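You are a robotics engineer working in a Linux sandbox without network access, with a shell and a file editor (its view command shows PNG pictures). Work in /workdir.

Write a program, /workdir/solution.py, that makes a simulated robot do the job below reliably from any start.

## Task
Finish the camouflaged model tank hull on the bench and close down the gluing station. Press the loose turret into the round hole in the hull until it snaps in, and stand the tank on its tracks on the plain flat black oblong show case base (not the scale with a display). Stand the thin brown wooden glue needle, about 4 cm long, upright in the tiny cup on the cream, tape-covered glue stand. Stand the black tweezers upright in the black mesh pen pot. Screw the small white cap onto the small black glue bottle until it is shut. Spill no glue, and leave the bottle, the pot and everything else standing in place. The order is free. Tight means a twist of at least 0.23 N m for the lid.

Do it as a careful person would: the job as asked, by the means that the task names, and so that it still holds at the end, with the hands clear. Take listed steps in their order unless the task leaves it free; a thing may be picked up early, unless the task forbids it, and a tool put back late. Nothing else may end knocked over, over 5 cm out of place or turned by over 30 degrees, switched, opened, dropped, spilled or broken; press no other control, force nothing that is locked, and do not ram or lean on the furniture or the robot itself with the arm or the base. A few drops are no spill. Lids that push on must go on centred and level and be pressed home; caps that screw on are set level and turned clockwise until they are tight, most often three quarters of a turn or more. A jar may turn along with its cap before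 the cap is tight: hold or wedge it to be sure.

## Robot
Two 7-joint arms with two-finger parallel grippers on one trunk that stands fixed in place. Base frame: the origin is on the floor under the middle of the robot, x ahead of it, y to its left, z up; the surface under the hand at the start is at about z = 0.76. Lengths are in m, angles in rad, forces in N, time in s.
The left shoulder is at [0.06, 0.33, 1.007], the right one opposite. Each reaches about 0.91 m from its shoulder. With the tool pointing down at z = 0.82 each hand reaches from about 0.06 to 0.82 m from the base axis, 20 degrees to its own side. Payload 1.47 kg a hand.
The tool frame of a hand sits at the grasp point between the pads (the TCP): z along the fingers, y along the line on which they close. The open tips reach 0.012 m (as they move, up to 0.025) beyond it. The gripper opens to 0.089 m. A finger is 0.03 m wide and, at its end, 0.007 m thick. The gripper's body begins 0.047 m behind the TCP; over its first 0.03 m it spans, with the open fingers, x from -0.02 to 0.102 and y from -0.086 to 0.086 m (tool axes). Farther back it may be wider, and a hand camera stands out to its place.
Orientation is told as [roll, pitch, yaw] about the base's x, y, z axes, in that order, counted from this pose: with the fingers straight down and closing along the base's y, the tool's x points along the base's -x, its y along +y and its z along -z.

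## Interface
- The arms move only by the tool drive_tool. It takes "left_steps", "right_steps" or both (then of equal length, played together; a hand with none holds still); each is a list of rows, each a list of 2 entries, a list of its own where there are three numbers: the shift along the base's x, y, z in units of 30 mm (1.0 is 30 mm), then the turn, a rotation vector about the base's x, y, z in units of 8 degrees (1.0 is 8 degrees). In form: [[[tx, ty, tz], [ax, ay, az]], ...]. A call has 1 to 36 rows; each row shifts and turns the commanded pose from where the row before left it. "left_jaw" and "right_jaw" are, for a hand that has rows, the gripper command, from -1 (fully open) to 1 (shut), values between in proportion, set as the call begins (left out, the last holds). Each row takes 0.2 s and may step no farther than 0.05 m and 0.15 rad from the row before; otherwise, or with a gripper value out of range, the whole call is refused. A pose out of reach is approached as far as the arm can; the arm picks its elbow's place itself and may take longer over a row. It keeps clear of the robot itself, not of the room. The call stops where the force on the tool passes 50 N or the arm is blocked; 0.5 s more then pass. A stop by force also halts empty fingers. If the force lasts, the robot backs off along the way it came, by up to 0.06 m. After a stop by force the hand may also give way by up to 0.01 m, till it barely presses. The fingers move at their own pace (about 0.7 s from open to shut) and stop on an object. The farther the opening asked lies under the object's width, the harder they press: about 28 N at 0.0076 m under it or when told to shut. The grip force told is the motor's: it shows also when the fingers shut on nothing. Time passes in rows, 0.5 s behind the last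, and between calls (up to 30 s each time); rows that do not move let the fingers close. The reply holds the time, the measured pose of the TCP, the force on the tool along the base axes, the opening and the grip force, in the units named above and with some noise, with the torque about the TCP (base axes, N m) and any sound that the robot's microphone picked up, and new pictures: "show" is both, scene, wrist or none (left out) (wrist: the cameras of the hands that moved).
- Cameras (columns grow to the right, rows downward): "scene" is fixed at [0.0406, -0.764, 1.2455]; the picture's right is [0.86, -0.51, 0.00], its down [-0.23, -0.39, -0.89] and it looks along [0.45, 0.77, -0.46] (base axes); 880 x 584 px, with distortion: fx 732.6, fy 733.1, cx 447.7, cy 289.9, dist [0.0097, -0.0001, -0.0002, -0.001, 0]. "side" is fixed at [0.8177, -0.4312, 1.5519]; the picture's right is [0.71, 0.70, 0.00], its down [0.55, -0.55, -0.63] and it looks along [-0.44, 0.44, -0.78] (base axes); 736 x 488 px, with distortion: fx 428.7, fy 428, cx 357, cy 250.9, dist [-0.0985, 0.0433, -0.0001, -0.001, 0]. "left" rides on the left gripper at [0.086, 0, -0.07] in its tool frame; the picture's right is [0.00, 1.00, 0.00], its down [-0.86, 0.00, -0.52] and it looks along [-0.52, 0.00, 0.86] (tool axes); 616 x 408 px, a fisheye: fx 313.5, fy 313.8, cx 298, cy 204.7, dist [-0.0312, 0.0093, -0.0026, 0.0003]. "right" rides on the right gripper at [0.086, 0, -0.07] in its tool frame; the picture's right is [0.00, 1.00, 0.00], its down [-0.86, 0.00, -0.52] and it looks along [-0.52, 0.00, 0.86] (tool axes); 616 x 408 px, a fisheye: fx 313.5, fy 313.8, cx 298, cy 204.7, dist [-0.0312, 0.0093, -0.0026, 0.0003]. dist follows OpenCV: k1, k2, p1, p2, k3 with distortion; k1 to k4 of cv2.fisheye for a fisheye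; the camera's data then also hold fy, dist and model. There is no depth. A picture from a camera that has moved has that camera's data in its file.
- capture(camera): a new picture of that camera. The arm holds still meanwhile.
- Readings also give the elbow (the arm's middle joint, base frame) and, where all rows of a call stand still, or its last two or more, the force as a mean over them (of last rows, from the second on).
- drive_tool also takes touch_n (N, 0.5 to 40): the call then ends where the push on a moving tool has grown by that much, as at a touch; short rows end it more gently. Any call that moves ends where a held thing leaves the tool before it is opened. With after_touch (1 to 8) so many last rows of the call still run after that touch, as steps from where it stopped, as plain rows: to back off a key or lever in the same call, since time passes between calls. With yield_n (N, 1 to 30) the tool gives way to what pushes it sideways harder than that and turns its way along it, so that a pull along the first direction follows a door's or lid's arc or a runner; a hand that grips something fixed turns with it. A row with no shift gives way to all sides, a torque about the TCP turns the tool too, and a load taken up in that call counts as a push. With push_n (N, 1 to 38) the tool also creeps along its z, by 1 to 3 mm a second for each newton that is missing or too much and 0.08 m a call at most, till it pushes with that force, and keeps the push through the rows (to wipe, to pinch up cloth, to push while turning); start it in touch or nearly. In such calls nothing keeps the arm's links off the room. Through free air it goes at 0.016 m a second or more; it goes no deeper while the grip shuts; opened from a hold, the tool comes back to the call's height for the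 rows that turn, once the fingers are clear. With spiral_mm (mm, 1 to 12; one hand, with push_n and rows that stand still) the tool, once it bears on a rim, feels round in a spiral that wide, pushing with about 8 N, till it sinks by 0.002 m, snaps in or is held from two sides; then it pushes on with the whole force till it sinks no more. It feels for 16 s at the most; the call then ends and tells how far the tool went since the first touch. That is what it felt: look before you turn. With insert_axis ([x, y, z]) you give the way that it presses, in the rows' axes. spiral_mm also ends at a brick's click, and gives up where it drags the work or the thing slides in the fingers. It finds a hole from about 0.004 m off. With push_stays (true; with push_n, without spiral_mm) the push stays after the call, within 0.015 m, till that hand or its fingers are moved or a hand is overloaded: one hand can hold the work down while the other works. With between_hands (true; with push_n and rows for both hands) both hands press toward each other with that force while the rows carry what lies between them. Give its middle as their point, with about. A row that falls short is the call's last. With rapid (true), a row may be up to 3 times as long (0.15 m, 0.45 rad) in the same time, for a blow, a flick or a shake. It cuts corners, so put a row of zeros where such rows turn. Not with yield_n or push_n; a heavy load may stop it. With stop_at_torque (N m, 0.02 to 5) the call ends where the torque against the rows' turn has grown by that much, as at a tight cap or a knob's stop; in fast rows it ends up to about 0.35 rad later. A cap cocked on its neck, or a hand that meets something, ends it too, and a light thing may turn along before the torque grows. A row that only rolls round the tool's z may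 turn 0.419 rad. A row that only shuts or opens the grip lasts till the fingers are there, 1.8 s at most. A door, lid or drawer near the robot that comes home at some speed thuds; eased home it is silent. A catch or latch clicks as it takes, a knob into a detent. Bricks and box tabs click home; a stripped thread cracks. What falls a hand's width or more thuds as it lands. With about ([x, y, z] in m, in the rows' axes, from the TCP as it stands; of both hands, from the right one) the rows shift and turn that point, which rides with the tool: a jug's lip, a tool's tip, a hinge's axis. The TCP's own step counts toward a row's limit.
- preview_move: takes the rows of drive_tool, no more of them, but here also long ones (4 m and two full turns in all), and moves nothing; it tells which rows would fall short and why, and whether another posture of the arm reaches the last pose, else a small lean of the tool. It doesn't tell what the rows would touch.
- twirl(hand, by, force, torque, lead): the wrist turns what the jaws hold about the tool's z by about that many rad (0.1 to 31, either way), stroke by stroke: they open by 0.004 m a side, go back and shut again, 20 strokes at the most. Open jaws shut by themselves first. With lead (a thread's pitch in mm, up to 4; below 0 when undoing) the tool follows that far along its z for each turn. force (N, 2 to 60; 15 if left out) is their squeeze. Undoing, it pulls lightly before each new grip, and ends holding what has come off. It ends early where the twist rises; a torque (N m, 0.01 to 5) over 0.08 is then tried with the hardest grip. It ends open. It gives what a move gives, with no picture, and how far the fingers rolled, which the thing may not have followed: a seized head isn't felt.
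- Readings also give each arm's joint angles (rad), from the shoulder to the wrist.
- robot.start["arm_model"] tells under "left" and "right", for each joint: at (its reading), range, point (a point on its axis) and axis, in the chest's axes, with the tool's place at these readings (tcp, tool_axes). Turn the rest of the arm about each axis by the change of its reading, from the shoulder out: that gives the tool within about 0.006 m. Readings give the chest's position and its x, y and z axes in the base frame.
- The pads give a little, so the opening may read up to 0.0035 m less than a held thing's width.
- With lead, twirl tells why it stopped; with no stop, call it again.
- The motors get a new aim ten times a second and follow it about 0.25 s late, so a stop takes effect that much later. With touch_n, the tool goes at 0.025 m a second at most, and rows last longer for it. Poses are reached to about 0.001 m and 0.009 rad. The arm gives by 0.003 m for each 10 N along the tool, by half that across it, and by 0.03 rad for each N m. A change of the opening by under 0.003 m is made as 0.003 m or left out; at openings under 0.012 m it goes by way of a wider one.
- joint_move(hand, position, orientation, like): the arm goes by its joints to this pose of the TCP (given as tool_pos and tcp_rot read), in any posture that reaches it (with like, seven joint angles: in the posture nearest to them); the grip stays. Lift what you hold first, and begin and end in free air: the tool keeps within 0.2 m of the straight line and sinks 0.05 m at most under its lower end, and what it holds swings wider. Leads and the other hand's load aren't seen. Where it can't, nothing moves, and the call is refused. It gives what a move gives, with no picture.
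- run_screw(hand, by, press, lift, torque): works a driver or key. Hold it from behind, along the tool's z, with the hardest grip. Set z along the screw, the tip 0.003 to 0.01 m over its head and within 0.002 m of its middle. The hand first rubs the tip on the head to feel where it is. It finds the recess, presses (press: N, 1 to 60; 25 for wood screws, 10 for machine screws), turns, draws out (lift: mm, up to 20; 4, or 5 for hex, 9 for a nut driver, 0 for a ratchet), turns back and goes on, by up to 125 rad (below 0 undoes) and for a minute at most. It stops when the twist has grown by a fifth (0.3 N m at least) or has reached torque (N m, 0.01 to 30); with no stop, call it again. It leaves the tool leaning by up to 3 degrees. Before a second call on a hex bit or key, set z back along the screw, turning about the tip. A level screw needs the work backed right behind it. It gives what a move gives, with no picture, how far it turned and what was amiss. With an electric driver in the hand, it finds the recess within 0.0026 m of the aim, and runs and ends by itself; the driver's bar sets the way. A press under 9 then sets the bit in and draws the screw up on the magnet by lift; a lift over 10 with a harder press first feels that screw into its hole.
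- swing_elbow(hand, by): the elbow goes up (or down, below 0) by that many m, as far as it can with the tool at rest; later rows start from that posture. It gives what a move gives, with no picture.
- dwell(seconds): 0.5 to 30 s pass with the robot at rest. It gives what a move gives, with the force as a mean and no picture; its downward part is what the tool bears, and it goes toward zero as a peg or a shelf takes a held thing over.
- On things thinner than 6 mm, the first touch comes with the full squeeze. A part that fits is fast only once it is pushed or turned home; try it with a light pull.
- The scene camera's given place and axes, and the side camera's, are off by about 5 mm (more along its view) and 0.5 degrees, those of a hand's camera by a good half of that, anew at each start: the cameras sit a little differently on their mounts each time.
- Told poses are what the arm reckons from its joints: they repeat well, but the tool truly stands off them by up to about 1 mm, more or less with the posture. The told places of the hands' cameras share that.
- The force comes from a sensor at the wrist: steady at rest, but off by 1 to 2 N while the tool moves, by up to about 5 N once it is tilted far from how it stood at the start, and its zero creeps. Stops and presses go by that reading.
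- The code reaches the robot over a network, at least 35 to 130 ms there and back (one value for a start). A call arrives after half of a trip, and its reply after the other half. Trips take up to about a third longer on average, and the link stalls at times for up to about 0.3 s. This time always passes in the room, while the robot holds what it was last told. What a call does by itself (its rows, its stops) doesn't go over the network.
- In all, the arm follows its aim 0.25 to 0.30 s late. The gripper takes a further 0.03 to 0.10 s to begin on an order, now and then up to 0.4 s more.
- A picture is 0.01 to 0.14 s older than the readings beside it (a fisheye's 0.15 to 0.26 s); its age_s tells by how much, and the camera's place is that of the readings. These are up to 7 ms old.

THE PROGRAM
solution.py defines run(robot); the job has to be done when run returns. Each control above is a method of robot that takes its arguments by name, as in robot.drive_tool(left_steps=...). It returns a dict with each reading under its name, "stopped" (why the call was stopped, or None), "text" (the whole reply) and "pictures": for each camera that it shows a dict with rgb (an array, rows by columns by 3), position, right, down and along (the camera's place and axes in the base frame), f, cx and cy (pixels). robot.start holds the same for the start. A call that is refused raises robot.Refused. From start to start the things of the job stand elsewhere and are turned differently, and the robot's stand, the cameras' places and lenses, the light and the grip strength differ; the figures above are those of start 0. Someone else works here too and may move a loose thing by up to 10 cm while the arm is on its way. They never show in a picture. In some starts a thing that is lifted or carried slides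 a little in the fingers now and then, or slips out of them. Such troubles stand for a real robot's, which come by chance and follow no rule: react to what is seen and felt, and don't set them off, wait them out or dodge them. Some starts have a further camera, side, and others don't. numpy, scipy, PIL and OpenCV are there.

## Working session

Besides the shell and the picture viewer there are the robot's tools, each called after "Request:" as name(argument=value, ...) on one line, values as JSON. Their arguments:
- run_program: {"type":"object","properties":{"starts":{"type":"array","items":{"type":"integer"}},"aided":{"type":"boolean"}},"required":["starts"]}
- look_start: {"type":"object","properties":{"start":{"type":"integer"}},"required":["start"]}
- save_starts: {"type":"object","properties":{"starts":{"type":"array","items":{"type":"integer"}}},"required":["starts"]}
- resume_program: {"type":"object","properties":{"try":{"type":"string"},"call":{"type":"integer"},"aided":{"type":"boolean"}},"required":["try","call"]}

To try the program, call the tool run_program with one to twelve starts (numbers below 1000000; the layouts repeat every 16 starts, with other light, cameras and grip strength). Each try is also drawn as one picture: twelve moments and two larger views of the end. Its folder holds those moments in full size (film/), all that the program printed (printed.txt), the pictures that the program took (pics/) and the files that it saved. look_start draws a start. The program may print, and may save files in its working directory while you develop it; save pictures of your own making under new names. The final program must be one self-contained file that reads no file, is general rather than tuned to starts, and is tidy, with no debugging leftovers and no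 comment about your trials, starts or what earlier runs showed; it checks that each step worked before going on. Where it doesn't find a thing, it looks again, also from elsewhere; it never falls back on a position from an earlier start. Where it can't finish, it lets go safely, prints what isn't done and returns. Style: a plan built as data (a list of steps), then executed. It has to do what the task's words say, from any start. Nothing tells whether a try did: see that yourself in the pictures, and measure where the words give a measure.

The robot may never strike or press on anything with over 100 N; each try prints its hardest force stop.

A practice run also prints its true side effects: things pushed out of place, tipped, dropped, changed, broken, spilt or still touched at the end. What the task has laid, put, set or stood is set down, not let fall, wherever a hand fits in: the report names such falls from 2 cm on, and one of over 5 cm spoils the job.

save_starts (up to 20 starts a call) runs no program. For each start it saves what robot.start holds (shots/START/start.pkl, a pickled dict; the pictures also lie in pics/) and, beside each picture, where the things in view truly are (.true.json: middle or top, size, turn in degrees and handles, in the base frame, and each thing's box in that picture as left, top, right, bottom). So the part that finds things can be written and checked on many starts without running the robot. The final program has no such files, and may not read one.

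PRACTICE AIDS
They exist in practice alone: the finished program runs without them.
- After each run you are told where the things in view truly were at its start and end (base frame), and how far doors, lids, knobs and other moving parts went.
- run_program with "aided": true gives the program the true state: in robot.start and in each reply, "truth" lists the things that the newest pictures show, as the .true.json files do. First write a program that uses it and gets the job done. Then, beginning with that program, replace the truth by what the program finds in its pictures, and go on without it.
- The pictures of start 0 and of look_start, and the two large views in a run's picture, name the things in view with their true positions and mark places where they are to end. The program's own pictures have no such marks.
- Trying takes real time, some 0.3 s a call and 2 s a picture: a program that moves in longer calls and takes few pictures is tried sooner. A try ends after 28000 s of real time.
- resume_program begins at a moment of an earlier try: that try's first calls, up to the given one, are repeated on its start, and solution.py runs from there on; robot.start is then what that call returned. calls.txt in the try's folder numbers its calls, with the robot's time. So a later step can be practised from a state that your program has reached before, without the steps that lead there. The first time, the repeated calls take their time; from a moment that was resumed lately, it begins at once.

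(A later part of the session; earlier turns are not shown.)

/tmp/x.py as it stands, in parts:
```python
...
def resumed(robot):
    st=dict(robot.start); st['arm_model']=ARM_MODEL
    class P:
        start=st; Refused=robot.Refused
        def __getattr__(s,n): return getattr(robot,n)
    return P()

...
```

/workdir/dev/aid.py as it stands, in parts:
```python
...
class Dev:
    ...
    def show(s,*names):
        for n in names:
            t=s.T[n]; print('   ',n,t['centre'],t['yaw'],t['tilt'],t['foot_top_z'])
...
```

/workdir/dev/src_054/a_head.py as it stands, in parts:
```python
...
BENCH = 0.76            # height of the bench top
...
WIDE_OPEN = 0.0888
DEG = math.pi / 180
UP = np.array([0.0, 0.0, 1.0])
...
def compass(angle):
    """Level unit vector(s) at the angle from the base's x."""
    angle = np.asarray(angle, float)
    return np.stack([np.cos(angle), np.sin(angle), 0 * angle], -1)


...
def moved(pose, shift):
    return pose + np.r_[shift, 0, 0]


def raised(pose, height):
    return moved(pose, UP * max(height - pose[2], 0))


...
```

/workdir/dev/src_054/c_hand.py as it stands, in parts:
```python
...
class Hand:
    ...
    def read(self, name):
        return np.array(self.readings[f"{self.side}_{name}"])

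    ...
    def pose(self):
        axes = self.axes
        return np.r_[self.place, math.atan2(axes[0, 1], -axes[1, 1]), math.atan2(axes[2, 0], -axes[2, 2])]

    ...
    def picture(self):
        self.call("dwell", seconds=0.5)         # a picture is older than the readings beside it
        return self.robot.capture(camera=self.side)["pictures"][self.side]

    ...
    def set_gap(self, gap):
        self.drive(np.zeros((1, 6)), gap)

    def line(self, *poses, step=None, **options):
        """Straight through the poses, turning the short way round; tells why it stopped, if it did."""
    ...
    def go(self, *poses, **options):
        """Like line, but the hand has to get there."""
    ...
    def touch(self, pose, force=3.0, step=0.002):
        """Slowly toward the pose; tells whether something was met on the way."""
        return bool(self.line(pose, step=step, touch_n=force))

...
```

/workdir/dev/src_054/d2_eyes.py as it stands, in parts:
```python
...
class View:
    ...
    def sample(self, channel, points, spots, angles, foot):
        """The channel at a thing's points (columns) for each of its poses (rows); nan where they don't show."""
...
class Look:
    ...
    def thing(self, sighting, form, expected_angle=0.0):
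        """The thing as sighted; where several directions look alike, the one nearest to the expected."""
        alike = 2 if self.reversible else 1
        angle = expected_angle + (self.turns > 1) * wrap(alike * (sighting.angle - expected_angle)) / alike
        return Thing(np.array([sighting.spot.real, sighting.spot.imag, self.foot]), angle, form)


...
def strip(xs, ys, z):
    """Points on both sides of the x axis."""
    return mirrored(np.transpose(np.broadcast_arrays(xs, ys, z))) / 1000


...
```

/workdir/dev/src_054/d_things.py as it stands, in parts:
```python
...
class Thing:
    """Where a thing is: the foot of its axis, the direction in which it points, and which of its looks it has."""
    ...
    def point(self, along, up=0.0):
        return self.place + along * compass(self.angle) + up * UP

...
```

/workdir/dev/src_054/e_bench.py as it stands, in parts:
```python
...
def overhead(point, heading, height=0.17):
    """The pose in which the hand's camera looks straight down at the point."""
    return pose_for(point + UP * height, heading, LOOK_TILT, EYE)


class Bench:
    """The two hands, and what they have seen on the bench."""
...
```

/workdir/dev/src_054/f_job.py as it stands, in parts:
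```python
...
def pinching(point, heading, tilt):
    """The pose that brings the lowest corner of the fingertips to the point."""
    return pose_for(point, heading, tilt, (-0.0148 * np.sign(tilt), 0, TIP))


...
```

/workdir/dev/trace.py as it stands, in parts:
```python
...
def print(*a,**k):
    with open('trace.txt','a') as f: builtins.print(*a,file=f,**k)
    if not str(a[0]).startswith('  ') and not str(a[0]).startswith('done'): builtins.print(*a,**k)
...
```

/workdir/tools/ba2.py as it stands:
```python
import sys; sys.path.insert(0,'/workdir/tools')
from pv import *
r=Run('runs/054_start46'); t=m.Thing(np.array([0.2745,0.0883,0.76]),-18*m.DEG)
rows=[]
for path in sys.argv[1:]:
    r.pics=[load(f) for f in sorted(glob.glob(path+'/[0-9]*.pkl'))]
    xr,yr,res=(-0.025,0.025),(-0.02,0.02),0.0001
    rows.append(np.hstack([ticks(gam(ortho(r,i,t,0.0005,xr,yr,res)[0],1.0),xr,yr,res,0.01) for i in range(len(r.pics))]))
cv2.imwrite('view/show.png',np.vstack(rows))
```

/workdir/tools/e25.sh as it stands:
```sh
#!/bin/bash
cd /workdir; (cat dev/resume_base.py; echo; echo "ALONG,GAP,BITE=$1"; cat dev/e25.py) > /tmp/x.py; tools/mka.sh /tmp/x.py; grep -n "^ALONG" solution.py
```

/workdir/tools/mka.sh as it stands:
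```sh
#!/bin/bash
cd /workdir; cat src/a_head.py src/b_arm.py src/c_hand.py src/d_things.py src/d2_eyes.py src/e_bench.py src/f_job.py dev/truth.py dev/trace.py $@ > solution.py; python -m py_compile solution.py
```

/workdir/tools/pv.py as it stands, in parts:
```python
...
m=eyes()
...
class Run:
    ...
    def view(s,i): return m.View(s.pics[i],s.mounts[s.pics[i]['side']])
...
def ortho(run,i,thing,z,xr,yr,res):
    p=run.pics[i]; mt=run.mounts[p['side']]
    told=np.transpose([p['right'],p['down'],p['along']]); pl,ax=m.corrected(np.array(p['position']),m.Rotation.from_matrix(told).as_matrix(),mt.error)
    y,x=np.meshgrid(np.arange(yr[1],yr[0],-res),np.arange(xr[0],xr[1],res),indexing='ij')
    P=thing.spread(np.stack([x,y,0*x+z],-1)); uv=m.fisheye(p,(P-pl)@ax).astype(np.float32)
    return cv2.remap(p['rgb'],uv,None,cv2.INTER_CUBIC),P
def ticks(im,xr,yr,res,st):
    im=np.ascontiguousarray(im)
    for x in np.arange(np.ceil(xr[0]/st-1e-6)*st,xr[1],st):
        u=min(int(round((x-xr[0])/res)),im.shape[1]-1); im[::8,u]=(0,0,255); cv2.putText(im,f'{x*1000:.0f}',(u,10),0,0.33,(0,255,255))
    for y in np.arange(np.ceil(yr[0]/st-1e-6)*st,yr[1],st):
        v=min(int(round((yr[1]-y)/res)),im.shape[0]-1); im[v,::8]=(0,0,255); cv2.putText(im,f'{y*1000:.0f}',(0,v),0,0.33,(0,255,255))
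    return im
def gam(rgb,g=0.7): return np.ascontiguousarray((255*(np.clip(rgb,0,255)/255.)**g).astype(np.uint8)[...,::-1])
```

Request:
resume_program(try="runs/054_start46", call=249)

```text
start 46: the program ran to its end; ended at 405 s after 1 calls; force stops 0; side effects: chip tipped; picture: runs/058_start46/film.png
truly, at the start (base frame, m): model tank hull middle [0.43, 0.169, 0.771], turned 161.0 degrees; case top [0.256, 0.253, 0.773], turned -64.0 degrees; glue needle middle [0.273, 0.175, 0.762], turned -90.0 degrees; glue cup top [0.331, 0.009, 0.779], turned -90.0 degrees; black tweezers middle [0.201, -0.209, 0.764], turned -85.0 degrees; pen pot top [0.583, -0.211, 0.764], turned 180.0 degrees; lens glue bottle middle [0.413, -0.244, 0.796], turned 124.0 degrees; curing box power switch middle [0.495, -0.315, 0.866], turned to 8.0 degrees (shut 8.0, open -8.0); lid middle [0.48, -0.17, 0.768], turned -90.0 degrees; model stowage box middle [0.405, 0.08, 0.761], turned 20.0 degrees; used foil sheet middle [0.36, -0.162, 0.76], its own corners [[0.309, -0.143, 0.76], [0.323, -0.201, 0.76], [0.41, -0.181, 0.76], [0.397, -0.122, 0.76]], 100% lying open; pen pot middle [0.583, -0.211, 0.809], turned 180.0 degrees; curing box start button middle [0.495, -0.44, 0.867], slid to -0.0 (shut 0.0, open 0.004); foil snippet middle [0.416, 0.058, 0.76], its own corners [[0.408, 0.067, 0.76], [0.406, 0.051, 0.76], [0.424, 0.049, 0.76], [0.426, 0.065, 0.76]], 100% lying open; foil offcut middle [0.458, 0.051, 0.76], its own corners [[0.43, 0.091, 0.76], [0.439, 0.007, 0.76], [0.483, 0.011, 0.76], [0.485, 0.097, 0.76]], 100% lying open; curing box middle [0.55, -0.38, 0.812], turned -90.0 degrees
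truly, at the end (base frame, m): model tank hull middle [0.43, 0.169, 0.771], turned 161.0 degrees; case top [0.256, 0.253, 0.773], turned -64.0 degrees; glue needle middle [0.285, 0.085, 0.762], turned 73.0 degrees; glue cup top [0.331, 0.009, 0.779], turned -90.0 degrees; black tweezers middle [0.598, -0.234, 0.832], turned 121.0 degrees; pen pot top [0.584, -0.212, 0.764], turned 179.0 degrees; lens glue bottle middle [0.416, -0.243, 0.796], turned 117.0 degrees; taped glue stand middle [0.327, 0.011, 0.779], turned -97.0 degrees; rolled tape scrap middle [0.362, 0.016, 0.762], turned 7.0 degrees; show case middle [0.256, 0.253, 0.767], turned -64.0 degrees; model road wheel middle [0.376, 0.023, 0.762], turned -69.0 degrees; model hatch middle [0.365, -0.007, 0.765], turned -40.0 degrees; model stowage box middle [0.405, 0.08, 0.761], turned 20.0 degrees; model hatch middle [0.377, -0.001, 0.765], turned 40.0 degrees; model stowage box middle [0.365, -0.019, 0.766], turned -61.0 degrees; model hatch middle [0.374, -0.011, 0.765], turned 7.0 degrees
truly, parts that move: curing box power switch turns from 8 (shut) to -8 (open) degrees: 8 at the start, 8 to 8 on the way, 8 at the end; curing box start button slides from 0 (shut) to 4 (open) mm: -0 at the start, -0 to -0 on the way, -0 at the end
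```

```bash
cd /workdir && grep -n "needle\|^done" runs/054_start46/trace.txt | head -40; grep -rl "chip" runs/*/*.txt | head; tail -5 runs/054_start46/calls.txt | cut -c1-200; cat tools/moved.py
```

```text
23:   found needle 0.82 [0.2602 0.1753] 1 err [-1.5  0.3] 0.9
43:done: set the cap on the bottle
69:done: screw the cap tight
85:done: stand the tweezers in the pen pot
88:      [20 t=325] glue needle: [0.273, 0.175, 0.762] -90.0 -> [0.285, 0.085, 0.762] 73.0 tilt 90
89:   located [20] ['needle'] [[]] None
102:   found needle 0.91 [0.2728 0.088 ] -17 err [-23.    6.3] -179.6
104:   located [31] needle 1.00 [0.2729 0.0874] -17 err [-22.9   5.7] 179.8
108:   reach ('needle',) right [0.2366 0.0987 0.8261] [-17.  31.] -> [0.2586 0.0918 0.7846] [-17.  63.] cost 0.3 cpu 0.7 t 403
109:   located [33] needle 0.87 [0.2745 0.0883] -18 err [-21.3   6.6] 179.3
114:      [34 t=428] glue needle: [0.285, 0.085, 0.762] 73.0 -> [0.329, 0.008, 0.795] 19.0 tilt 24
116:done: stand the needle in the glue cup
134:done: set the turret into the hull
150:done: press the turret home
167:done: stand the tank on the show case base
367 590.0 s drive_tool
368 591.6 s joint_move
369 593.2 s joint_move
370 595.5 s joint_move
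371 596.4 s drive_tool
import pickle,glob,json,numpy as np,sys
for run in sorted(glob.glob('runs/03[015]_start*')):
    s=run.split('start')[-1]; T0={}
    for f in glob.glob(f'shots/{s}/**/*.true.json',recursive=True):
        d=json.load(open(f)); d=d if isinstance(d,list) else d.get('things',d)
        for t in d:
            T0[t['name']+('' if 'centre' in t else '^')]=t
    first={}
    for f in sorted(glob.glob(run+'/0*_v.pkl'))[:8]:
        for t in pickle.load(open(f,'rb'))['state']['truth']:
            k=t['name']+('' if 'centre' in t else '^'); p=t.get('centre',t.get('top'))
            if k in T0 and p is not None and k not in first:
                q=T0[k].get('centre',T0[k].get('top')); first[k]=np.linalg.norm(np.subtract(p,q))
    print(run,len(first),{k:round(v,3) for k,v in first.items() if v>0.003})
```

```bash
cd /workdir && for d in runs/04[2-9]_* runs/05[0-4]_*; do if [ -f $d/trace.txt ]; then n=$(grep -c "found needle" $d/trace.txt); echo -n "$(basename $d):$n "; fi; done; echo; ls runs | awk -F_ '{a[$1]=a[$1]" "substr($2,6)} END{for(k in a) print k":"a[k]}' | sort | tail -28
```

```text
042_start22:2 042_start23:2 042_start25:3 042_start29:1 043_start23:0 044_start18:1 044_start19:2 044_start20:1 044_start24:1 045_start30:1 045_start31:1 046_start31:1 047_start31:0 048_start31:1 048_start32:1 048_start33:1 048_start34:3 048_start35:1 048_start36:2 049_start36:0 050_start36:0 051_start33:0 052_start33:0 053_start32:1 053_start34:1 053_start36:1 053_start37:2 053_start38:1 053_start39:3 054_start40:1 054_start41:1 054_start42:1 054_start43:1 054_start44:1 054_start45:2 054_start46:2 054_start47:1 054_start48:1 054_start49:1 
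031: 2 3 5 6
032: 5
033: 5
034: 5
035: 10 11 12 13 14 15 4 5 6 7 8 9
036: 9
037: 18 19 20 21 22 23 24 25
038: 25
039: 25
040: 25
041: 26 27 28 29
042: 22 23 25 29
043: 23
044: 18 19 20 24
045: 30 31
046: 31
047: 31
048: 31 32 33 34 35 36
049: 36
050: 36
051: 33
052: 33
053: 32 34 36 37 38 39
054: 40 41 42 43 44 45 46 47 48 49
055: 46
056: 46
057: 46
058: 46
```

```bash
cd /workdir && for d in runs/049_start36 runs/050_start36; do echo == $d; tail -14 $d/solution.py | cut -c1-220; cat $d/printed.txt | head; head -3 $d/calls.txt; done; for d in runs/042_start22 runs/042_start23 runs/042_start25 runs/044_start19 runs/048_start34 runs/048_start36 runs/053_start37 runs/053_start39 runs/054_start45; do echo == $d; grep "glue needle:" $d/trace.txt | cut -c1-150; done
```

```text
== runs/049_start36
    return P()

def run(robot):
    bench=Bench(resumed(robot)); hand=bench.hands[1]
    def tell(tag):
        rep=robot.capture(camera='right'); T=[t for t in rep['truth'] if 'needle' in t['name']]
        cv2.imwrite('x_%s.png'%tag,cv2.resize(rep['pictures']['right']['rgb'][150:330,200:400,::-1],None,fx=3,fy=3,interpolation=cv2.INTER_CUBIC))
        if not T: T=[t for t in robot.capture(camera='scene')['truth'] if 'needle' in t['name']]
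        print(tag,np.round(hand.pose,4),hand.gap,hand.read('gripper_force'),hand.read('wrist_force'),T)
    tell('a'); hand.drive(np.zeros((3,6))); tell('b')
    hand.go(moved(hand.pose,UP*0.02)); tell('c')
    hand.set_gap(0.01); tell('d')
    hand.go(moved(hand.pose,UP*0.02)); tell('e')
    hand.set_gap(0.04); tell('f')
a [0.2965 0.126  0.7834 0.0151 1.103 ] 0.0 20.5 [2.1 4.  2.9] [{'name': 'glue needle', 'centre': [0.342, 0.02, 0.762], 'size': [0.004, 0.003, 0.035], 'yaw': 79.0, 'tilt': 90, 'foot_top_z': [0.759, 0.764]}]
b [0.2965 0.126  0.7834 0.0151 1.103 ] 0.0 20.5 [2.1 4.1 2.9] [{'name': 'glue needle', 'centre': [0.342, 0.02, 0.762], 'size': [0.004, 0.003, 0.035], 'yaw': 79.0, 'tilt': 90, 'foot_top_z': [0.759, 0.764]}]
c [0.2968 0.1267 0.8046 0.0158 1.107 ] 0.0 20.0 [ 1.4  1.9 -1.9] [{'name': 'glue needle', 'centre': [0.342, 0.02, 0.762], 'size': [0.004, 0.003, 0.035], 'yaw': 79.0, 'tilt': 90, 'foot_top_z': [0.759, 0.764]}]
d [0.2969 0.1266 0.8046 0.0158 1.107 ] 0.0099 0.1 [ 1.5  1.9 -1.8] [{'name': 'glue needle', 'centre': [0.342, 0.02, 0.762], 'size': [0.004, 0.003, 0.035], 'yaw': 79.0, 'tilt': 90, 'foot_top_z': [0.759, 0.764]}]
e [0.2972 0.1267 0.8259 0.0138 1.107 ] 0.0099 0.0 [ 1.6  1.9 -1.8] [{'name': 'glue needle', 'centre': [0.342, 0.02, 0.762], 'size': [0.004, 0.003, 0.035], 'yaw': 79.0, 'tilt': 90, 'foot_top_z': [0.759, 0.764]}]
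f [0.297  0.127  0.8256 0.0158 1.107 ] 0.04 0.1 [ 1.4  1.9 -1.8] [{'name': 'glue needle', 'centre': [0.342, 0.02, 0.762], 'size': [0.004, 0.003, 0.035], 'yaw': 79.0, 'tilt': 90, 'foot_top_z': [0.759, 0.764]}]
1 0.2 s preview_move
2 2.5 s drive_tool
3 2.6 s preview_move
== runs/050_start36
        start=st; Refused=robot.Refused
        def __getattr__(s,n): return getattr(robot,n)
    return P()

def run(robot):
    bench=Bench(resumed(robot)); hand=bench.hands[1]
    def tell(tag):
        rep=robot.capture(camera='right'); T=[t for t in rep['truth'] if 'needle' in t['name']]
        if not T: T=[t for t in robot.capture(camera='scene')['truth'] if 'needle' in t['name']]
        print(tag,np.round(hand.pose,4),hand.gap,hand.read('wrist_force'),[(t['centre'],t['yaw']) for t in T])
    tell('above')
    hand.touch(moved(hand.pose,-UP*0.039),2.5); tell('touched')
    hand.line(moved(hand.pose,-UP*0.003)); tell('bitten')
    hand.set_gap(0); tell('shut')
above [0.2966 0.1242 0.8206 0.0141 1.099 ] 0.0136 [ 1.4  2.2 -1.9] [([0.342, 0.02, 0.762], 79.0)]
touched [0.296  0.1247 0.7839 0.0143 1.103 ] 0.0136 [ 1.5  1.5 -1.4] [([0.342, 0.02, 0.762], 79.0)]
bitten [0.296  0.1246 0.7838 0.0152 1.105 ] 0.0136 [0.5 0.9 4. ] [([0.342, 0.02, 0.762], 79.0)]
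shut [0.2963 0.124  0.7835 0.0113 1.108 ] 0.0 [ 0.3 -1.5  5.1] [([0.342, 0.02, 0.762], 79.0)]
1 0.2 s preview_move
2 2.5 s drive_tool
3 2.6 s preview_move
== runs/042_start22
      [23 t=292] glue needle: [0.323, 0.175, 0.762] -90.0 -> [0.433, 0.177, 0.762] -92.0 tilt 90
      [39 t=394] glue needle: [0.433, 0.177, 0.762] -92.0 -> [0.379, 0.01, 0.795] -95.0 tilt 24
== runs/042_start23
      [21 t=431] glue needle: [0.273, 0.125, 0.762] -90.0 -> [0.292, 0.058, 0.763] 87.0 tilt 93
      [22 t=439] glue needle: [0.292, 0.058, 0.763] 87.0 -> [0.293, 0.058, 0.762] 97.0 tilt 90
      [36 t=530] glue needle: [0.293, 0.058, 0.762] 97.0 -> [0.329, -0.042, 0.795] 157.0 tilt 24
== runs/042_start25
      [39 t=418] glue needle: [0.323, 0.125, 0.762] -90.0 -> [0.464, 0.122, 0.762] 89.0 tilt 90
      [82 t=806] glue needle: [0.464, 0.122, 0.762] 89.0 -> [0.463, 0.128, 0.762] -91.0 tilt 90
== runs/044_start19
      [18 t=175] glue needle: [0.273, 0.125, 0.762] -90.0 -> [0.259, 0.154, 0.762] -88.0 tilt 90
      [19 t=184] glue needle: [0.259, 0.154, 0.762] -88.0 -> [0.242, 0.182, 0.762] 43.0 tilt 90
== runs/048_start34
      [23 t=358] glue needle: [0.323, 0.125, 0.762] -90.0 -> [0.352, 0.026, 0.762] 75.0 tilt 90
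      [47 t=522] glue needle: [0.352, 0.026, 0.762] 75.0 -> [0.451, 0.146, 0.762] 1.0 tilt 90
      [50 t=574] glue needle: [0.451, 0.146, 0.762] 1.0 -> [0.379, -0.043, 0.795] -73.0 tilt 24
== runs/048_start36
      [23 t=344] glue needle: [0.323, 0.125, 0.762] -90.0 -> [0.342, 0.02, 0.762] 79.0 tilt 90
      [35 t=431] glue needle: [0.342, 0.02, 0.762] 79.0 -> [0.322, 0.06, 0.762] 92.0 tilt 90
      [38 t=467] glue needle: [0.322, 0.06, 0.762] 92.0 -> [0.379, -0.04, 0.795] 13.0 tilt 24
== runs/053_start37
      [20 t=328] glue needle: [0.323, 0.175, 0.762] -90.0 -> [0.308, 0.104, 0.762] -95.0 tilt 90
      [34 t=426] glue needle: [0.308, 0.104, 0.762] -95.0 -> [0.379, 0.009, 0.795] -57.0 tilt 24
== runs/053_start39
      [23 t=367] glue needle: [0.273, 0.125, 0.762] -90.0 -> [-0.025, 0.286, 0.002] -96.0 tilt 90
== runs/054_start45
      [20 t=326] glue needle: [0.273, 0.175, 0.762] -90.0 -> [0.286, 0.092, 0.762] 65.0 tilt 90
      [34 t=452] glue needle: [0.286, 0.092, 0.762] 65.0 -> [0.307, 0.17, 0.762] -26.0 tilt 90
      [37 t=499] glue needle: [0.307, 0.17, 0.762] -26.0 -> [0.33, 0.006, 0.794] 45.0 tilt 28
```

```bash
cd /workdir && wc -l runs/050_start36/calls.txt; tail -22 runs/050_start36/calls.txt | cut -c1-80; cat runs/048_start36/printed.txt runs/048_start34/printed.txt runs/042_start23/printed.txt| cut -c1-200
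```

```text
188 runs/050_start36/calls.txt
167 288.5 s drive_tool
168 288.6 s capture
169 289.0 s preview_move
170 292.6 s drive_tool
171 295.3 s drive_tool
172 297.1 s joint_move
173 298.6 s drive_tool
174 298.7 s capture
175 301.9 s drive_tool
176 304.5 s joint_move
177 307.0 s joint_move
178 308.7 s drive_tool
179 308.7 s capture
180 310.4 s drive_tool
181 312.0 s drive_tool
182 312.1 s capture
183 315.0 s drive_tool
184 315.1 s capture
185 316.1 s drive_tool
186 316.2 s capture
187 317.3 s drive_tool
188 317.3 s capture
setback, stand the needle in the glue cup: the fingers shut to 0.0000 m, which is not the needle, so the needle has been laid out afresh
setback, stand the needle in the glue cup: the fingers shut to 0.0000 m, which is not the needle, so the needle has been laid out afresh
setback, set the turret into the hull: the turret would not go in
setback, press the turret home: no arm can get there
setback, press the turret home: no arm can get there
setback, press the turret home: no arm can get there
setback, press the turret home: no arm can get there
setback, press the turret home: no arm can get there
setback, press the turret home: no arm can get there
setback, press the turret home: no arm can get there
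setback, press the turret home: no arm can get there
setback, press the turret home: no arm can get there
not done: press the turret home
not done: stand the tank on the show case base
setback, screw the cap tight: the cap did not get tight
```

View /workdir/runs/048_start36/film.png

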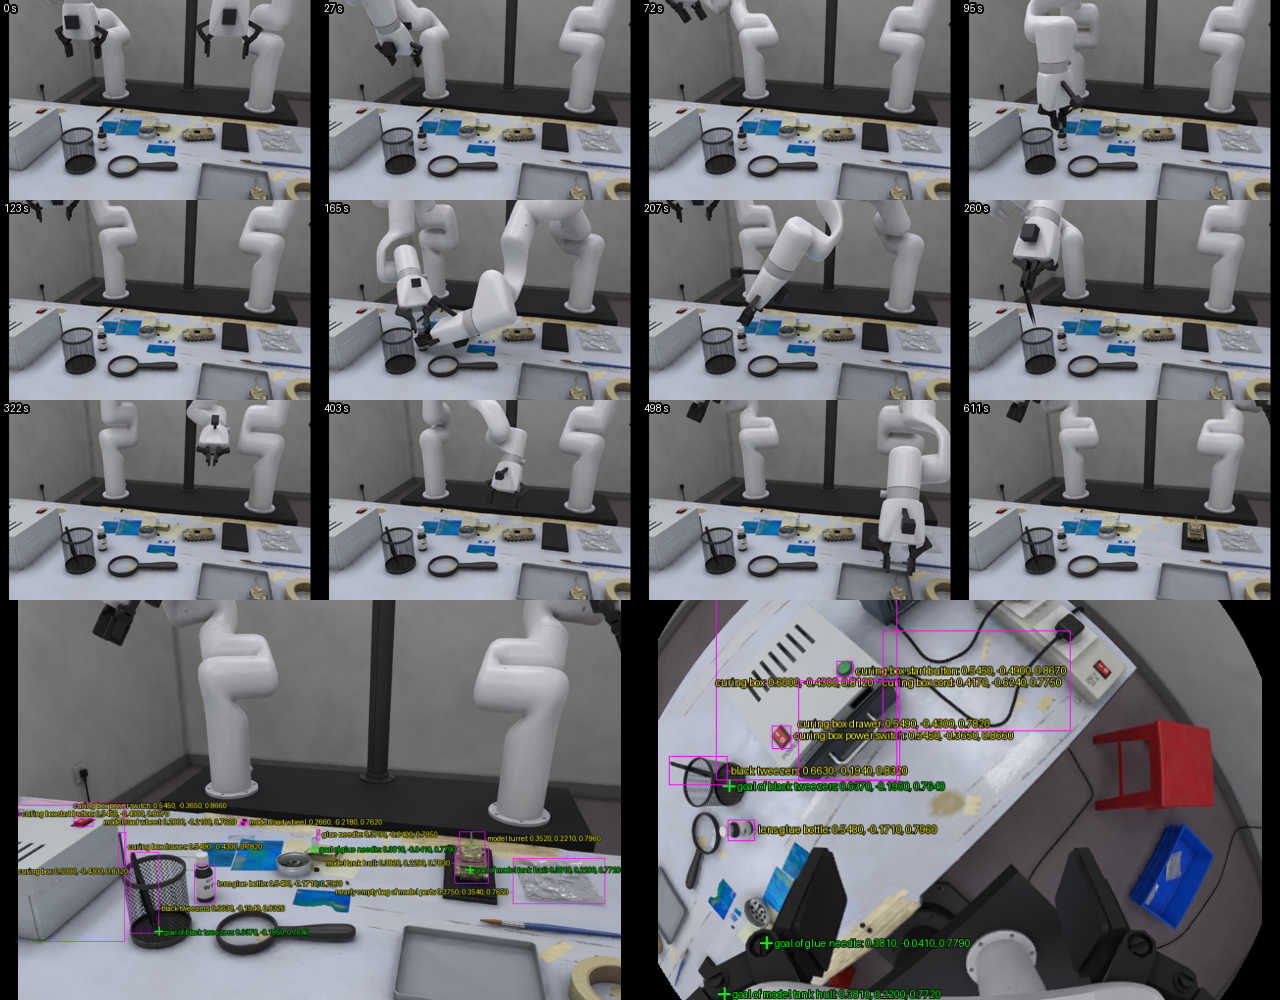

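Request:
resume_program(try="runs/048_start36", call=181)

```text
start 36: the program ran to its end; ended at 314 s after 1 calls; force stops 0; side effects: none; picture: runs/059_start36/film.png
truly, at the start (base frame, m): model tank hull middle [0.409, 0.103, 0.771], turned 19.0 degrees; case top [0.38, 0.22, 0.772], turned -90.0 degrees; glue needle middle [0.323, 0.125, 0.762], turned -90.0 degrees; glue cup top [0.381, -0.041, 0.779], turned -90.0 degrees; black tweezers middle [0.317, -0.26, 0.764], turned 174.0 degrees; pen pot top [0.637, -0.195, 0.764], turned -162.0 degrees; lens glue bottle middle [0.544, -0.172, 0.796], turned -138.0 degrees; curing box power switch middle [0.545, -0.365, 0.866], turned to 8.0 degrees (shut 8.0, open -8.0); used foil sheet middle [0.41, -0.212, 0.76], its own corners [[0.359, -0.193, 0.76], [0.373, -0.251, 0.76], [0.46, -0.231, 0.76], [0.447, -0.172, 0.76]], 100% lying open; lid middle [0.53, -0.22, 0.768], turned -90.0 degrees; black tweezers leaf middle [0.325, -0.265, 0.764], turned to -0.0 degrees (shut 0.0, open 2.0); clear backing film middle [0.338, -0.196, 0.76], its own corners [[0.321, -0.174, 0.76], [0.334, -0.223, 0.76], [0.355, -0.217, 0.76], [0.342, -0.169, 0.76]], 100% lying open; show case middle [0.38, 0.22, 0.766], turned -90.0 degrees; holographic foil sheet middle [0.395, -0.141, 0.76], its own corners [[0.332, -0.115, 0.76], [0.349, -0.192, 0.765], [0.458, -0.168, 0.76], [0.441, -0.09, 0.76]], 100% lying open; curing box start button middle [0.545, -0.49, 0.867], slid to -0.0 (shut 0.0, open 0.004); curing box middle [0.6, -0.43, 0.812], turned -90.0 degrees
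truly, at the end (base frame, m): model tank hull middle [0.409, 0.103, 0.771], turned 19.0 degrees; case top [0.38, 0.22, 0.772], turned -90.0 degrees; glue needle middle [0.342, 0.02, 0.762], turned 79.0 degrees; glue cup top [0.381, -0.041, 0.779], turned -90.0 degrees; black tweezers middle [0.663, -0.194, 0.832], turned -178.0 degrees; pen pot top [0.637, -0.195, 0.764], turned -162.0 degrees; lens glue bottle middle [0.548, -0.171, 0.796], turned -143.0 degrees; show case middle [0.38, 0.22, 0.766], turned -90.0 degrees; taped glue stand middle [0.377, -0.039, 0.779], turned -97.0 degrees; model stowage box middle [0.455, 0.03, 0.761], turned 20.0 degrees; rolled tape scrap middle [0.412, -0.034, 0.762], turned 7.0 degrees; model road wheel middle [0.426, -0.028, 0.762], turned -69.0 degrees; foil snippet middle [0.466, 0.008, 0.76], its own corners [[0.458, 0.017, 0.76], [0.456, 0.001, 0.76], [0.474, -0.001, 0.76], [0.476, 0.015, 0.76]], 100% lying open; model hatch middle [0.415, -0.057, 0.765], turned -40.0 degrees; foil snippet middle [0.465, -0.012, 0.76], its own corners [[0.455, -0.008, 0.76], [0.457, -0.02, 0.76], [0.475, -0.016, 0.76], [0.473, -0.004, 0.76]], 100% lying open; model stowage box middle [0.415, -0.069, 0.766], turned -61.0 degrees
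truly, parts that move: curing box power switch turns from 8 (shut) to -8 (open) degrees: 8 at the start, 8 to 8 on the way, 8 at the end; black tweezers leaf turns from 0 (shut) to 2 (open) degrees: -0 at the start, -0 to -0 on the way, -0 at the end; curing box start button slides from 0 (shut) to 4 (open) mm: -0 at the start, -0 to -0 on the way, -0 at the end; zero button slides from 0 (shut) to 4 (open) mm: -0 at the start, -0 to -0 on the way, -0 at the end; count button slides from 0 (shut) to 5 (open) mm: -0 at the start, -0 to -0 on the way, -0 at the end; bench scale tare button slides from 0 (shut) to 2 (open) mm: -0 at the start, -0 to -0 on the way, -0 at the end; curing box drawer slides from 0 (shut) to 150 (open) mm: 0 at the start, 0 to 0 on the way, 0 at the end; fume fan switch turns from 8 (shut) to -8 (open) degrees: 8 at the start, 8 to 8 on the way, 8 at the end
```

```bash
cd /workdir && cat > dev/e25.py <<'EOF'
def run(robot):
    bench=Bench(resumed(robot)); hand=bench.hands[1]
    needle=Thing(np.array([0.3309,0.0222,BENCH]),-11*DEG); pose=pinching(needle.point(ALONG),needle.angle,63*DEG); look=overhead(needle.place,needle.angle)
    hand.go(raised(hand.pose,0.85)); hand.set_gap(WIDE_OPEN); hand.go(raised(look,0.85),look)
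    hand.picture()
    hand.set_gap(GAP); hand.go(moved(pose,UP*0.035)); hand.touch(moved(pose,-UP*0.004),2.5)
    print('TOUCH',np.round(hand.place-pose[:3],4),hand.read('wrist_force'))
    hand.line(moved(hand.pose,-UP*BITE)); print('BITE',np.round(hand.place-pose[:3],4),hand.read('wrist_force'))
    hand.set_gap(0); print('SHUT',hand.gap,np.round(hand.place-pose[:3],4),hand.read('wrist_force'))
    hand.go(moved(pose,UP*0.035),moved(look,-0.03*compass(needle.angle))); hand.picture(); print('GAP',hand.gap)
EOF
tools/e25.sh 0.0008,0.0135,0.003; sed -i "s#r=Run('runs/054_start46'); t=.*#r=Run('runs/048_start36'); t=m.Thing(np.array([0.3309,0.0222,0.76]),-11*m.DEG)#" tools/ba2.py
```

```text
1874:ALONG,GAP,BITE=0.0008,0.0135,0.003
```

Request:
resume_program(try="runs/048_start36", call=181)

```text
start 36: the program ran to its end; ended at 331 s after 13 calls; force stops 0; side effects: glue needle is still touched; picture: runs/060_start36/film.png
truly, at the start (base frame, m): model tank hull middle [0.409, 0.103, 0.771], turned 19.0 degrees; case top [0.38, 0.22, 0.772], turned -90.0 degrees; glue needle middle [0.323, 0.125, 0.762], turned -90.0 degrees; glue cup top [0.381, -0.041, 0.779], turned -90.0 degrees; black tweezers middle [0.317, -0.26, 0.764], turned 174.0 degrees; pen pot top [0.637, -0.195, 0.764], turned -162.0 degrees; lens glue bottle middle [0.544, -0.172, 0.796], turned -138.0 degrees; curing box power switch middle [0.545, -0.365, 0.866], turned to 8.0 degrees (shut 8.0, open -8.0); used foil sheet middle [0.41, -0.212, 0.76], its own corners [[0.359, -0.193, 0.76], [0.373, -0.251, 0.76], [0.46, -0.231, 0.76], [0.447, -0.172, 0.76]], 100% lying open; lid middle [0.53, -0.22, 0.768], turned -90.0 degrees; black tweezers leaf middle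 [0.325, -0.265, 0.764], turned to -0.0 degrees (shut 0.0, open 2.0); clear backing film middle [0.338, -0.196, 0.76], its own corners [[0.321, -0.174, 0.76], [0.334, -0.223, 0.76], [0.355, -0.217, 0.76], [0.342, -0.169, 0.76]], 100% lying open; show case middle [0.38, 0.22, 0.766], turned -90.0 degrees; holographic foil sheet middle [0.395, -0.141, 0.76], its own corners [[0.332, -0.115, 0.76], [0.349, -0.192, 0.765], [0.458, -0.168, 0.76], [0.441, -0.09, 0.76]], 100% lying open; curing box start button middle [0.545, -0.49, 0.867], slid to -0.0 (shut 0.0, open 0.004); curing box middle [0.6, -0.43, 0.812], turned -90.0 degrees
truly, at the end (base frame, m): model tank hull middle [0.409, 0.103, 0.771], turned 19.0 degrees; case top [0.38, 0.22, 0.772], turned -90.0 degrees; glue needle middle [0.273, 0.034, 0.794], turned 35.0 degrees; glue cup top [0.381, -0.041, 0.779], turned -90.0 degrees; black tweezers middle [0.663, -0.194, 0.832], turned -178.0 degrees; pen pot top [0.637, -0.195, 0.764], turned -162.0 degrees; lens glue bottle middle [0.548, -0.171, 0.796], turned -143.0 degrees; taped glue stand middle [0.377, -0.039, 0.779], turned -97.0 degrees; rolled tape scrap middle [0.412, -0.034, 0.762], turned 7.0 degrees; model road wheel middle [0.426, -0.028, 0.762], turned -69.0 degrees; model hatch middle [0.415, -0.057, 0.765], turned -40.0 degrees; model stowage box middle [0.415, -0.069, 0.766], turned -61.0 degrees; model hatch middle [0.427, -0.051, 0.765], turned 40.0 degrees; model hatch middle [0.424, -0.061, 0.765], turned 7.0 degrees; model stowage box middle [0.455, 0.03, 0.761], turned 20.0 degrees; model hatch middle [0.425, -0.071, 0.765], turned -7.0 degrees
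truly, parts that move: curing box power switch turns from 8 (shut) to -8 (open) degrees: 8 at the start, 8 to 8 on the way, 8 at the end; black tweezers leaf turns from 0 (shut) to 2 (open) degrees: -0 at the start, -0 to -0 on the way, -0 at the end; curing box start button slides from 0 (shut) to 4 (open) mm: -0 at the start, -0 to -0 on the way, -0 at the end
TOUCH [ 0.0011 -0.0005 -0.0003] [ 1.5  1.7 -1.6]
BITE [ 0.0013 -0.     -0.0005] [0.6 0.8 4.3]
SHUT 0.0037 [ 0.0007  0.0005 -0.0006] [1.1 1.  4.9]
GAP 0.0037
```

```bash
cd /workdir && export OMP_NUM_THREADS=1 && python3 tools/ba2.py runs/060_start36
```

```text
(no output)
```

View /workdir/view/show.png

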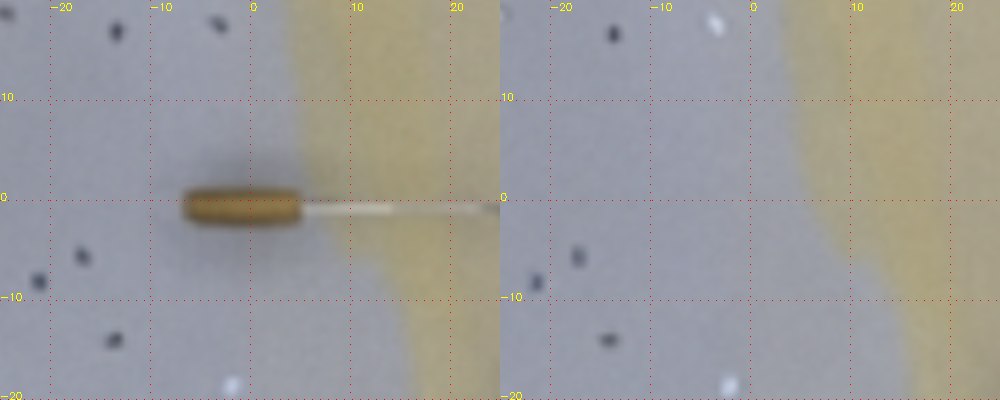

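```bash
cd /workdir && export OMP_NUM_THREADS=1 && cat tools/ed.py && cat > /tmp/t4.py <<'EOF'
import sys; sys.path.insert(0,'/workdir/tools')
from pv import *
def specks(view, thing, alongs, reach):
    footprint = m.strip(*np.mgrid[-2:2.1:0.5, 3.5:reach * 1000:0.5].reshape(2, -1), 0.5)
    spots = thing.spot + alongs * np.exp(1j * thing.angle)
    streaks = view.sample(m.STREAK, footprint, spots, np.array([thing.angle]), m.BENCH)
    return streaks
ims=[]
for path in sys.argv[1:]:
    r=Run(path)
    txt=open(path+'/trace.txt').read().splitlines()
    import re
    for k,l in enumerate(txt):
        g=re.match(r'   located \[(\d+)\] needle [\d.]+ \[ *([-\d.]+) +([-\d.]+) *\] (-?\d+)',l)
        if g and "reach ('needle',)" in ''.join(txt[k-2:k]):
            i=int(g[1]); t=m.Thing(np.array([float(g[2]),float(g[3]),0.76]),int(g[4])*m.DEG)
            al=np.linspace(-0.0025,0.0045,8); s=specks(r.view(i),t,al,0.014)
            print(path,i,'med %.3f'%np.nanmedian(s),'max',np.round(np.nanmax(s,1),2),'sum',np.round(np.nansum(np.clip(s-0.05,0,None),1),2))
            xr,yr,res=(-0.015,0.015),(-0.018,0.018),0.00015
            ims.append(ticks(gam(ortho(r,i,t,0.0005,xr,yr,res)[0],1.0),xr,yr,res,0.01))
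while len(ims)%6: ims.append(ims[0]*0)
cv2.imwrite('view/show.png',np.vstack([np.hstack(ims[i:i+6]) for i in range(0,len(ims),6)]))
EOF
python3 /tmp/t4.py runs/054_start46 runs/054_start45 runs/053_start37 runs/048_start34 runs/048_start36 runs/042_start23 runs/054_start4[0-4] runs/054_start4[7-9]
```

```text
def sub(f,*pairs):
    s=open(f).read()
    for a,b in pairs:
        assert s.count(a)==1,(f,a,s.count(a)); s=s.replace(a,b)
    open(f,'w').write(s)
def cut(f,a,b,new):
    s=open(f).read(); i=s.index(a); j=s.index(b,i) if b else len(s); open(f,'w').write(s[:i]+new+s[j:])
runs/054_start46 33 med 0.006 max [0.03 0.03 0.03 0.03 0.03 0.03 0.03 0.1 ] sum [0.   0.   0.   0.   0.   0.   0.   0.09]
runs/054_start45 33 med 0.003 max [0.15 0.15 0.15 0.14 0.04 0.03 0.03 0.07] sum [0.92 0.92 0.82 0.21 0.   0.   0.   0.02]
runs/054_start45 36 med 0.002 max [0.02 0.02 0.02 0.02 0.02 0.02 0.02 0.02] sum [0. 0. 0. 0. 0. 0. 0. 0.]
runs/053_start37 33 med 0.002 max [0.03 0.03 0.03 0.02 0.02 0.02 0.02 0.02] sum [0. 0. 0. 0. 0. 0. 0. 0.]
runs/048_start34 20 med 0.003 max [0.02 0.02 0.02 0.02 0.01 0.01 0.01 0.01] sum [0. 0. 0. 0. 0. 0. 0. 0.]
runs/048_start34 22 med 0.004 max [0.02 0.02 0.02 0.02 0.02 0.02 0.01 0.01] sum [0. 0. 0. 0. 0. 0. 0. 0.]
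runs/048_start34 45 med 0.006 max [0.06 0.06 0.06 0.06 0.06 0.06 0.06 0.06] sum [0.01 0.01 0.01 0.01 0.02 0.03 0.03 0.03]
runs/048_start34 46 med 0.006 max [0.04 0.05 0.05 0.05 0.05 0.05 0.05 0.05] sum [0. 0. 0. 0. 0. 0. 0. 0.]
runs/048_start34 49 med 0.003 max [0.03 0.03 0.03 0.03 0.03 0.03 0.03 0.03] sum [0. 0. 0. 0. 0. 0. 0. 0.]
runs/048_start36 20 med 0.002 max [0.03 0.03 0.02 0.02 0.02 0.02 0.02 0.02] sum [0. 0. 0. 0. 0. 0. 0. 0.]
runs/048_start36 22 med 0.003 max [0.02 0.02 0.02 0.02 0.02 0.02 0.02 0.01] sum [0. 0. 0. 0. 0. 0. 0. 0.]
runs/048_start36 34 med 0.003 max [0.03 0.03 0.03 0.03 0.03 0.03 0.02 0.02] sum [0. 0. 0. 0. 0. 0. 0. 0.]
runs/048_start36 35 med 0.003 max [0.06 0.06 0.09 0.09 0.09 0.09 0.13 0.13] sum [0.02 0.02 0.15 0.14 0.13 0.19 0.38 0.32]
runs/048_start36 37 med 0.004 max [0.07 0.07 0.07 0.07 0.07 0.07 0.07 0.07] sum [0.04 0.04 0.1  0.1  0.06 0.06 0.07 0.04]
runs/042_start23 21 med 0.005 max [0.03 0.03 0.02 0.02 0.03 0.03 0.03 0.03] sum [0. 0. 0. 0. 0. 0. 0. 0.]
runs/042_start23 33 med 0.004 max [0.06 0.06 0.06 0.06 0.08 0.08 0.08 0.08] sum [0.02 0.02 0.02 0.03 0.07 0.05 0.05 0.05]
runs/042_start23 35 med 0.003 max [0.1  0.06 0.06 0.05 0.05 0.05 0.03 0.03] sum [0.11 0.03 0.02 0.01 0.01 0.   0.   0.  ]
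runs/054_start40 22 med 0.002 max [0.02 0.02 0.01 0.01 0.01 0.01 0.01 0.01] sum [0. 0. 0. 0. 0. 0. 0. 0.]
runs/054_start41 22 med 0.004 max [0.02 0.02 0.02 0.02 0.02 0.02 0.02 0.02] sum [0. 0. 0. 0. 0. 0. 0. 0.]
runs/054_start42 22 med 0.006 max [0.03 0.03 0.02 0.02 0.02 0.02 0.02 0.02] sum [0. 0. 0. 0. 0. 0. 0. 0.]
runs/054_start43 22 med 0.002 max [0.01 0.01 0.01 0.01 0.01 0.01 0.01 0.01] sum [0. 0. 0. 0. 0. 0. 0. 0.]
runs/054_start44 22 med 0.004 max [0.02 0.02 0.02 0.02 0.01 0.01 0.01 0.01] sum [0. 0. 0. 0. 0. 0. 0. 0.]
runs/054_start47 25 med 0.002 max [0.01 0.01 0.01 0.01 0.01 0.01 0.01 0.01] sum [0. 0. 0. 0. 0. 0. 0. 0.]
runs/054_start48 22 med 0.003 max [0.04 0.04 0.03 0.03 0.03 0.03 0.03 0.03] sum [0. 0. 0. 0. 0. 0. 0. 0.]
runs/054_start49 22 med 0.002 max [0.01 0.01 0.01 0.01 0.01 0.01 0.01 0.01] sum [0. 0. 0. 0. 0. 0. 0. 0.]
```

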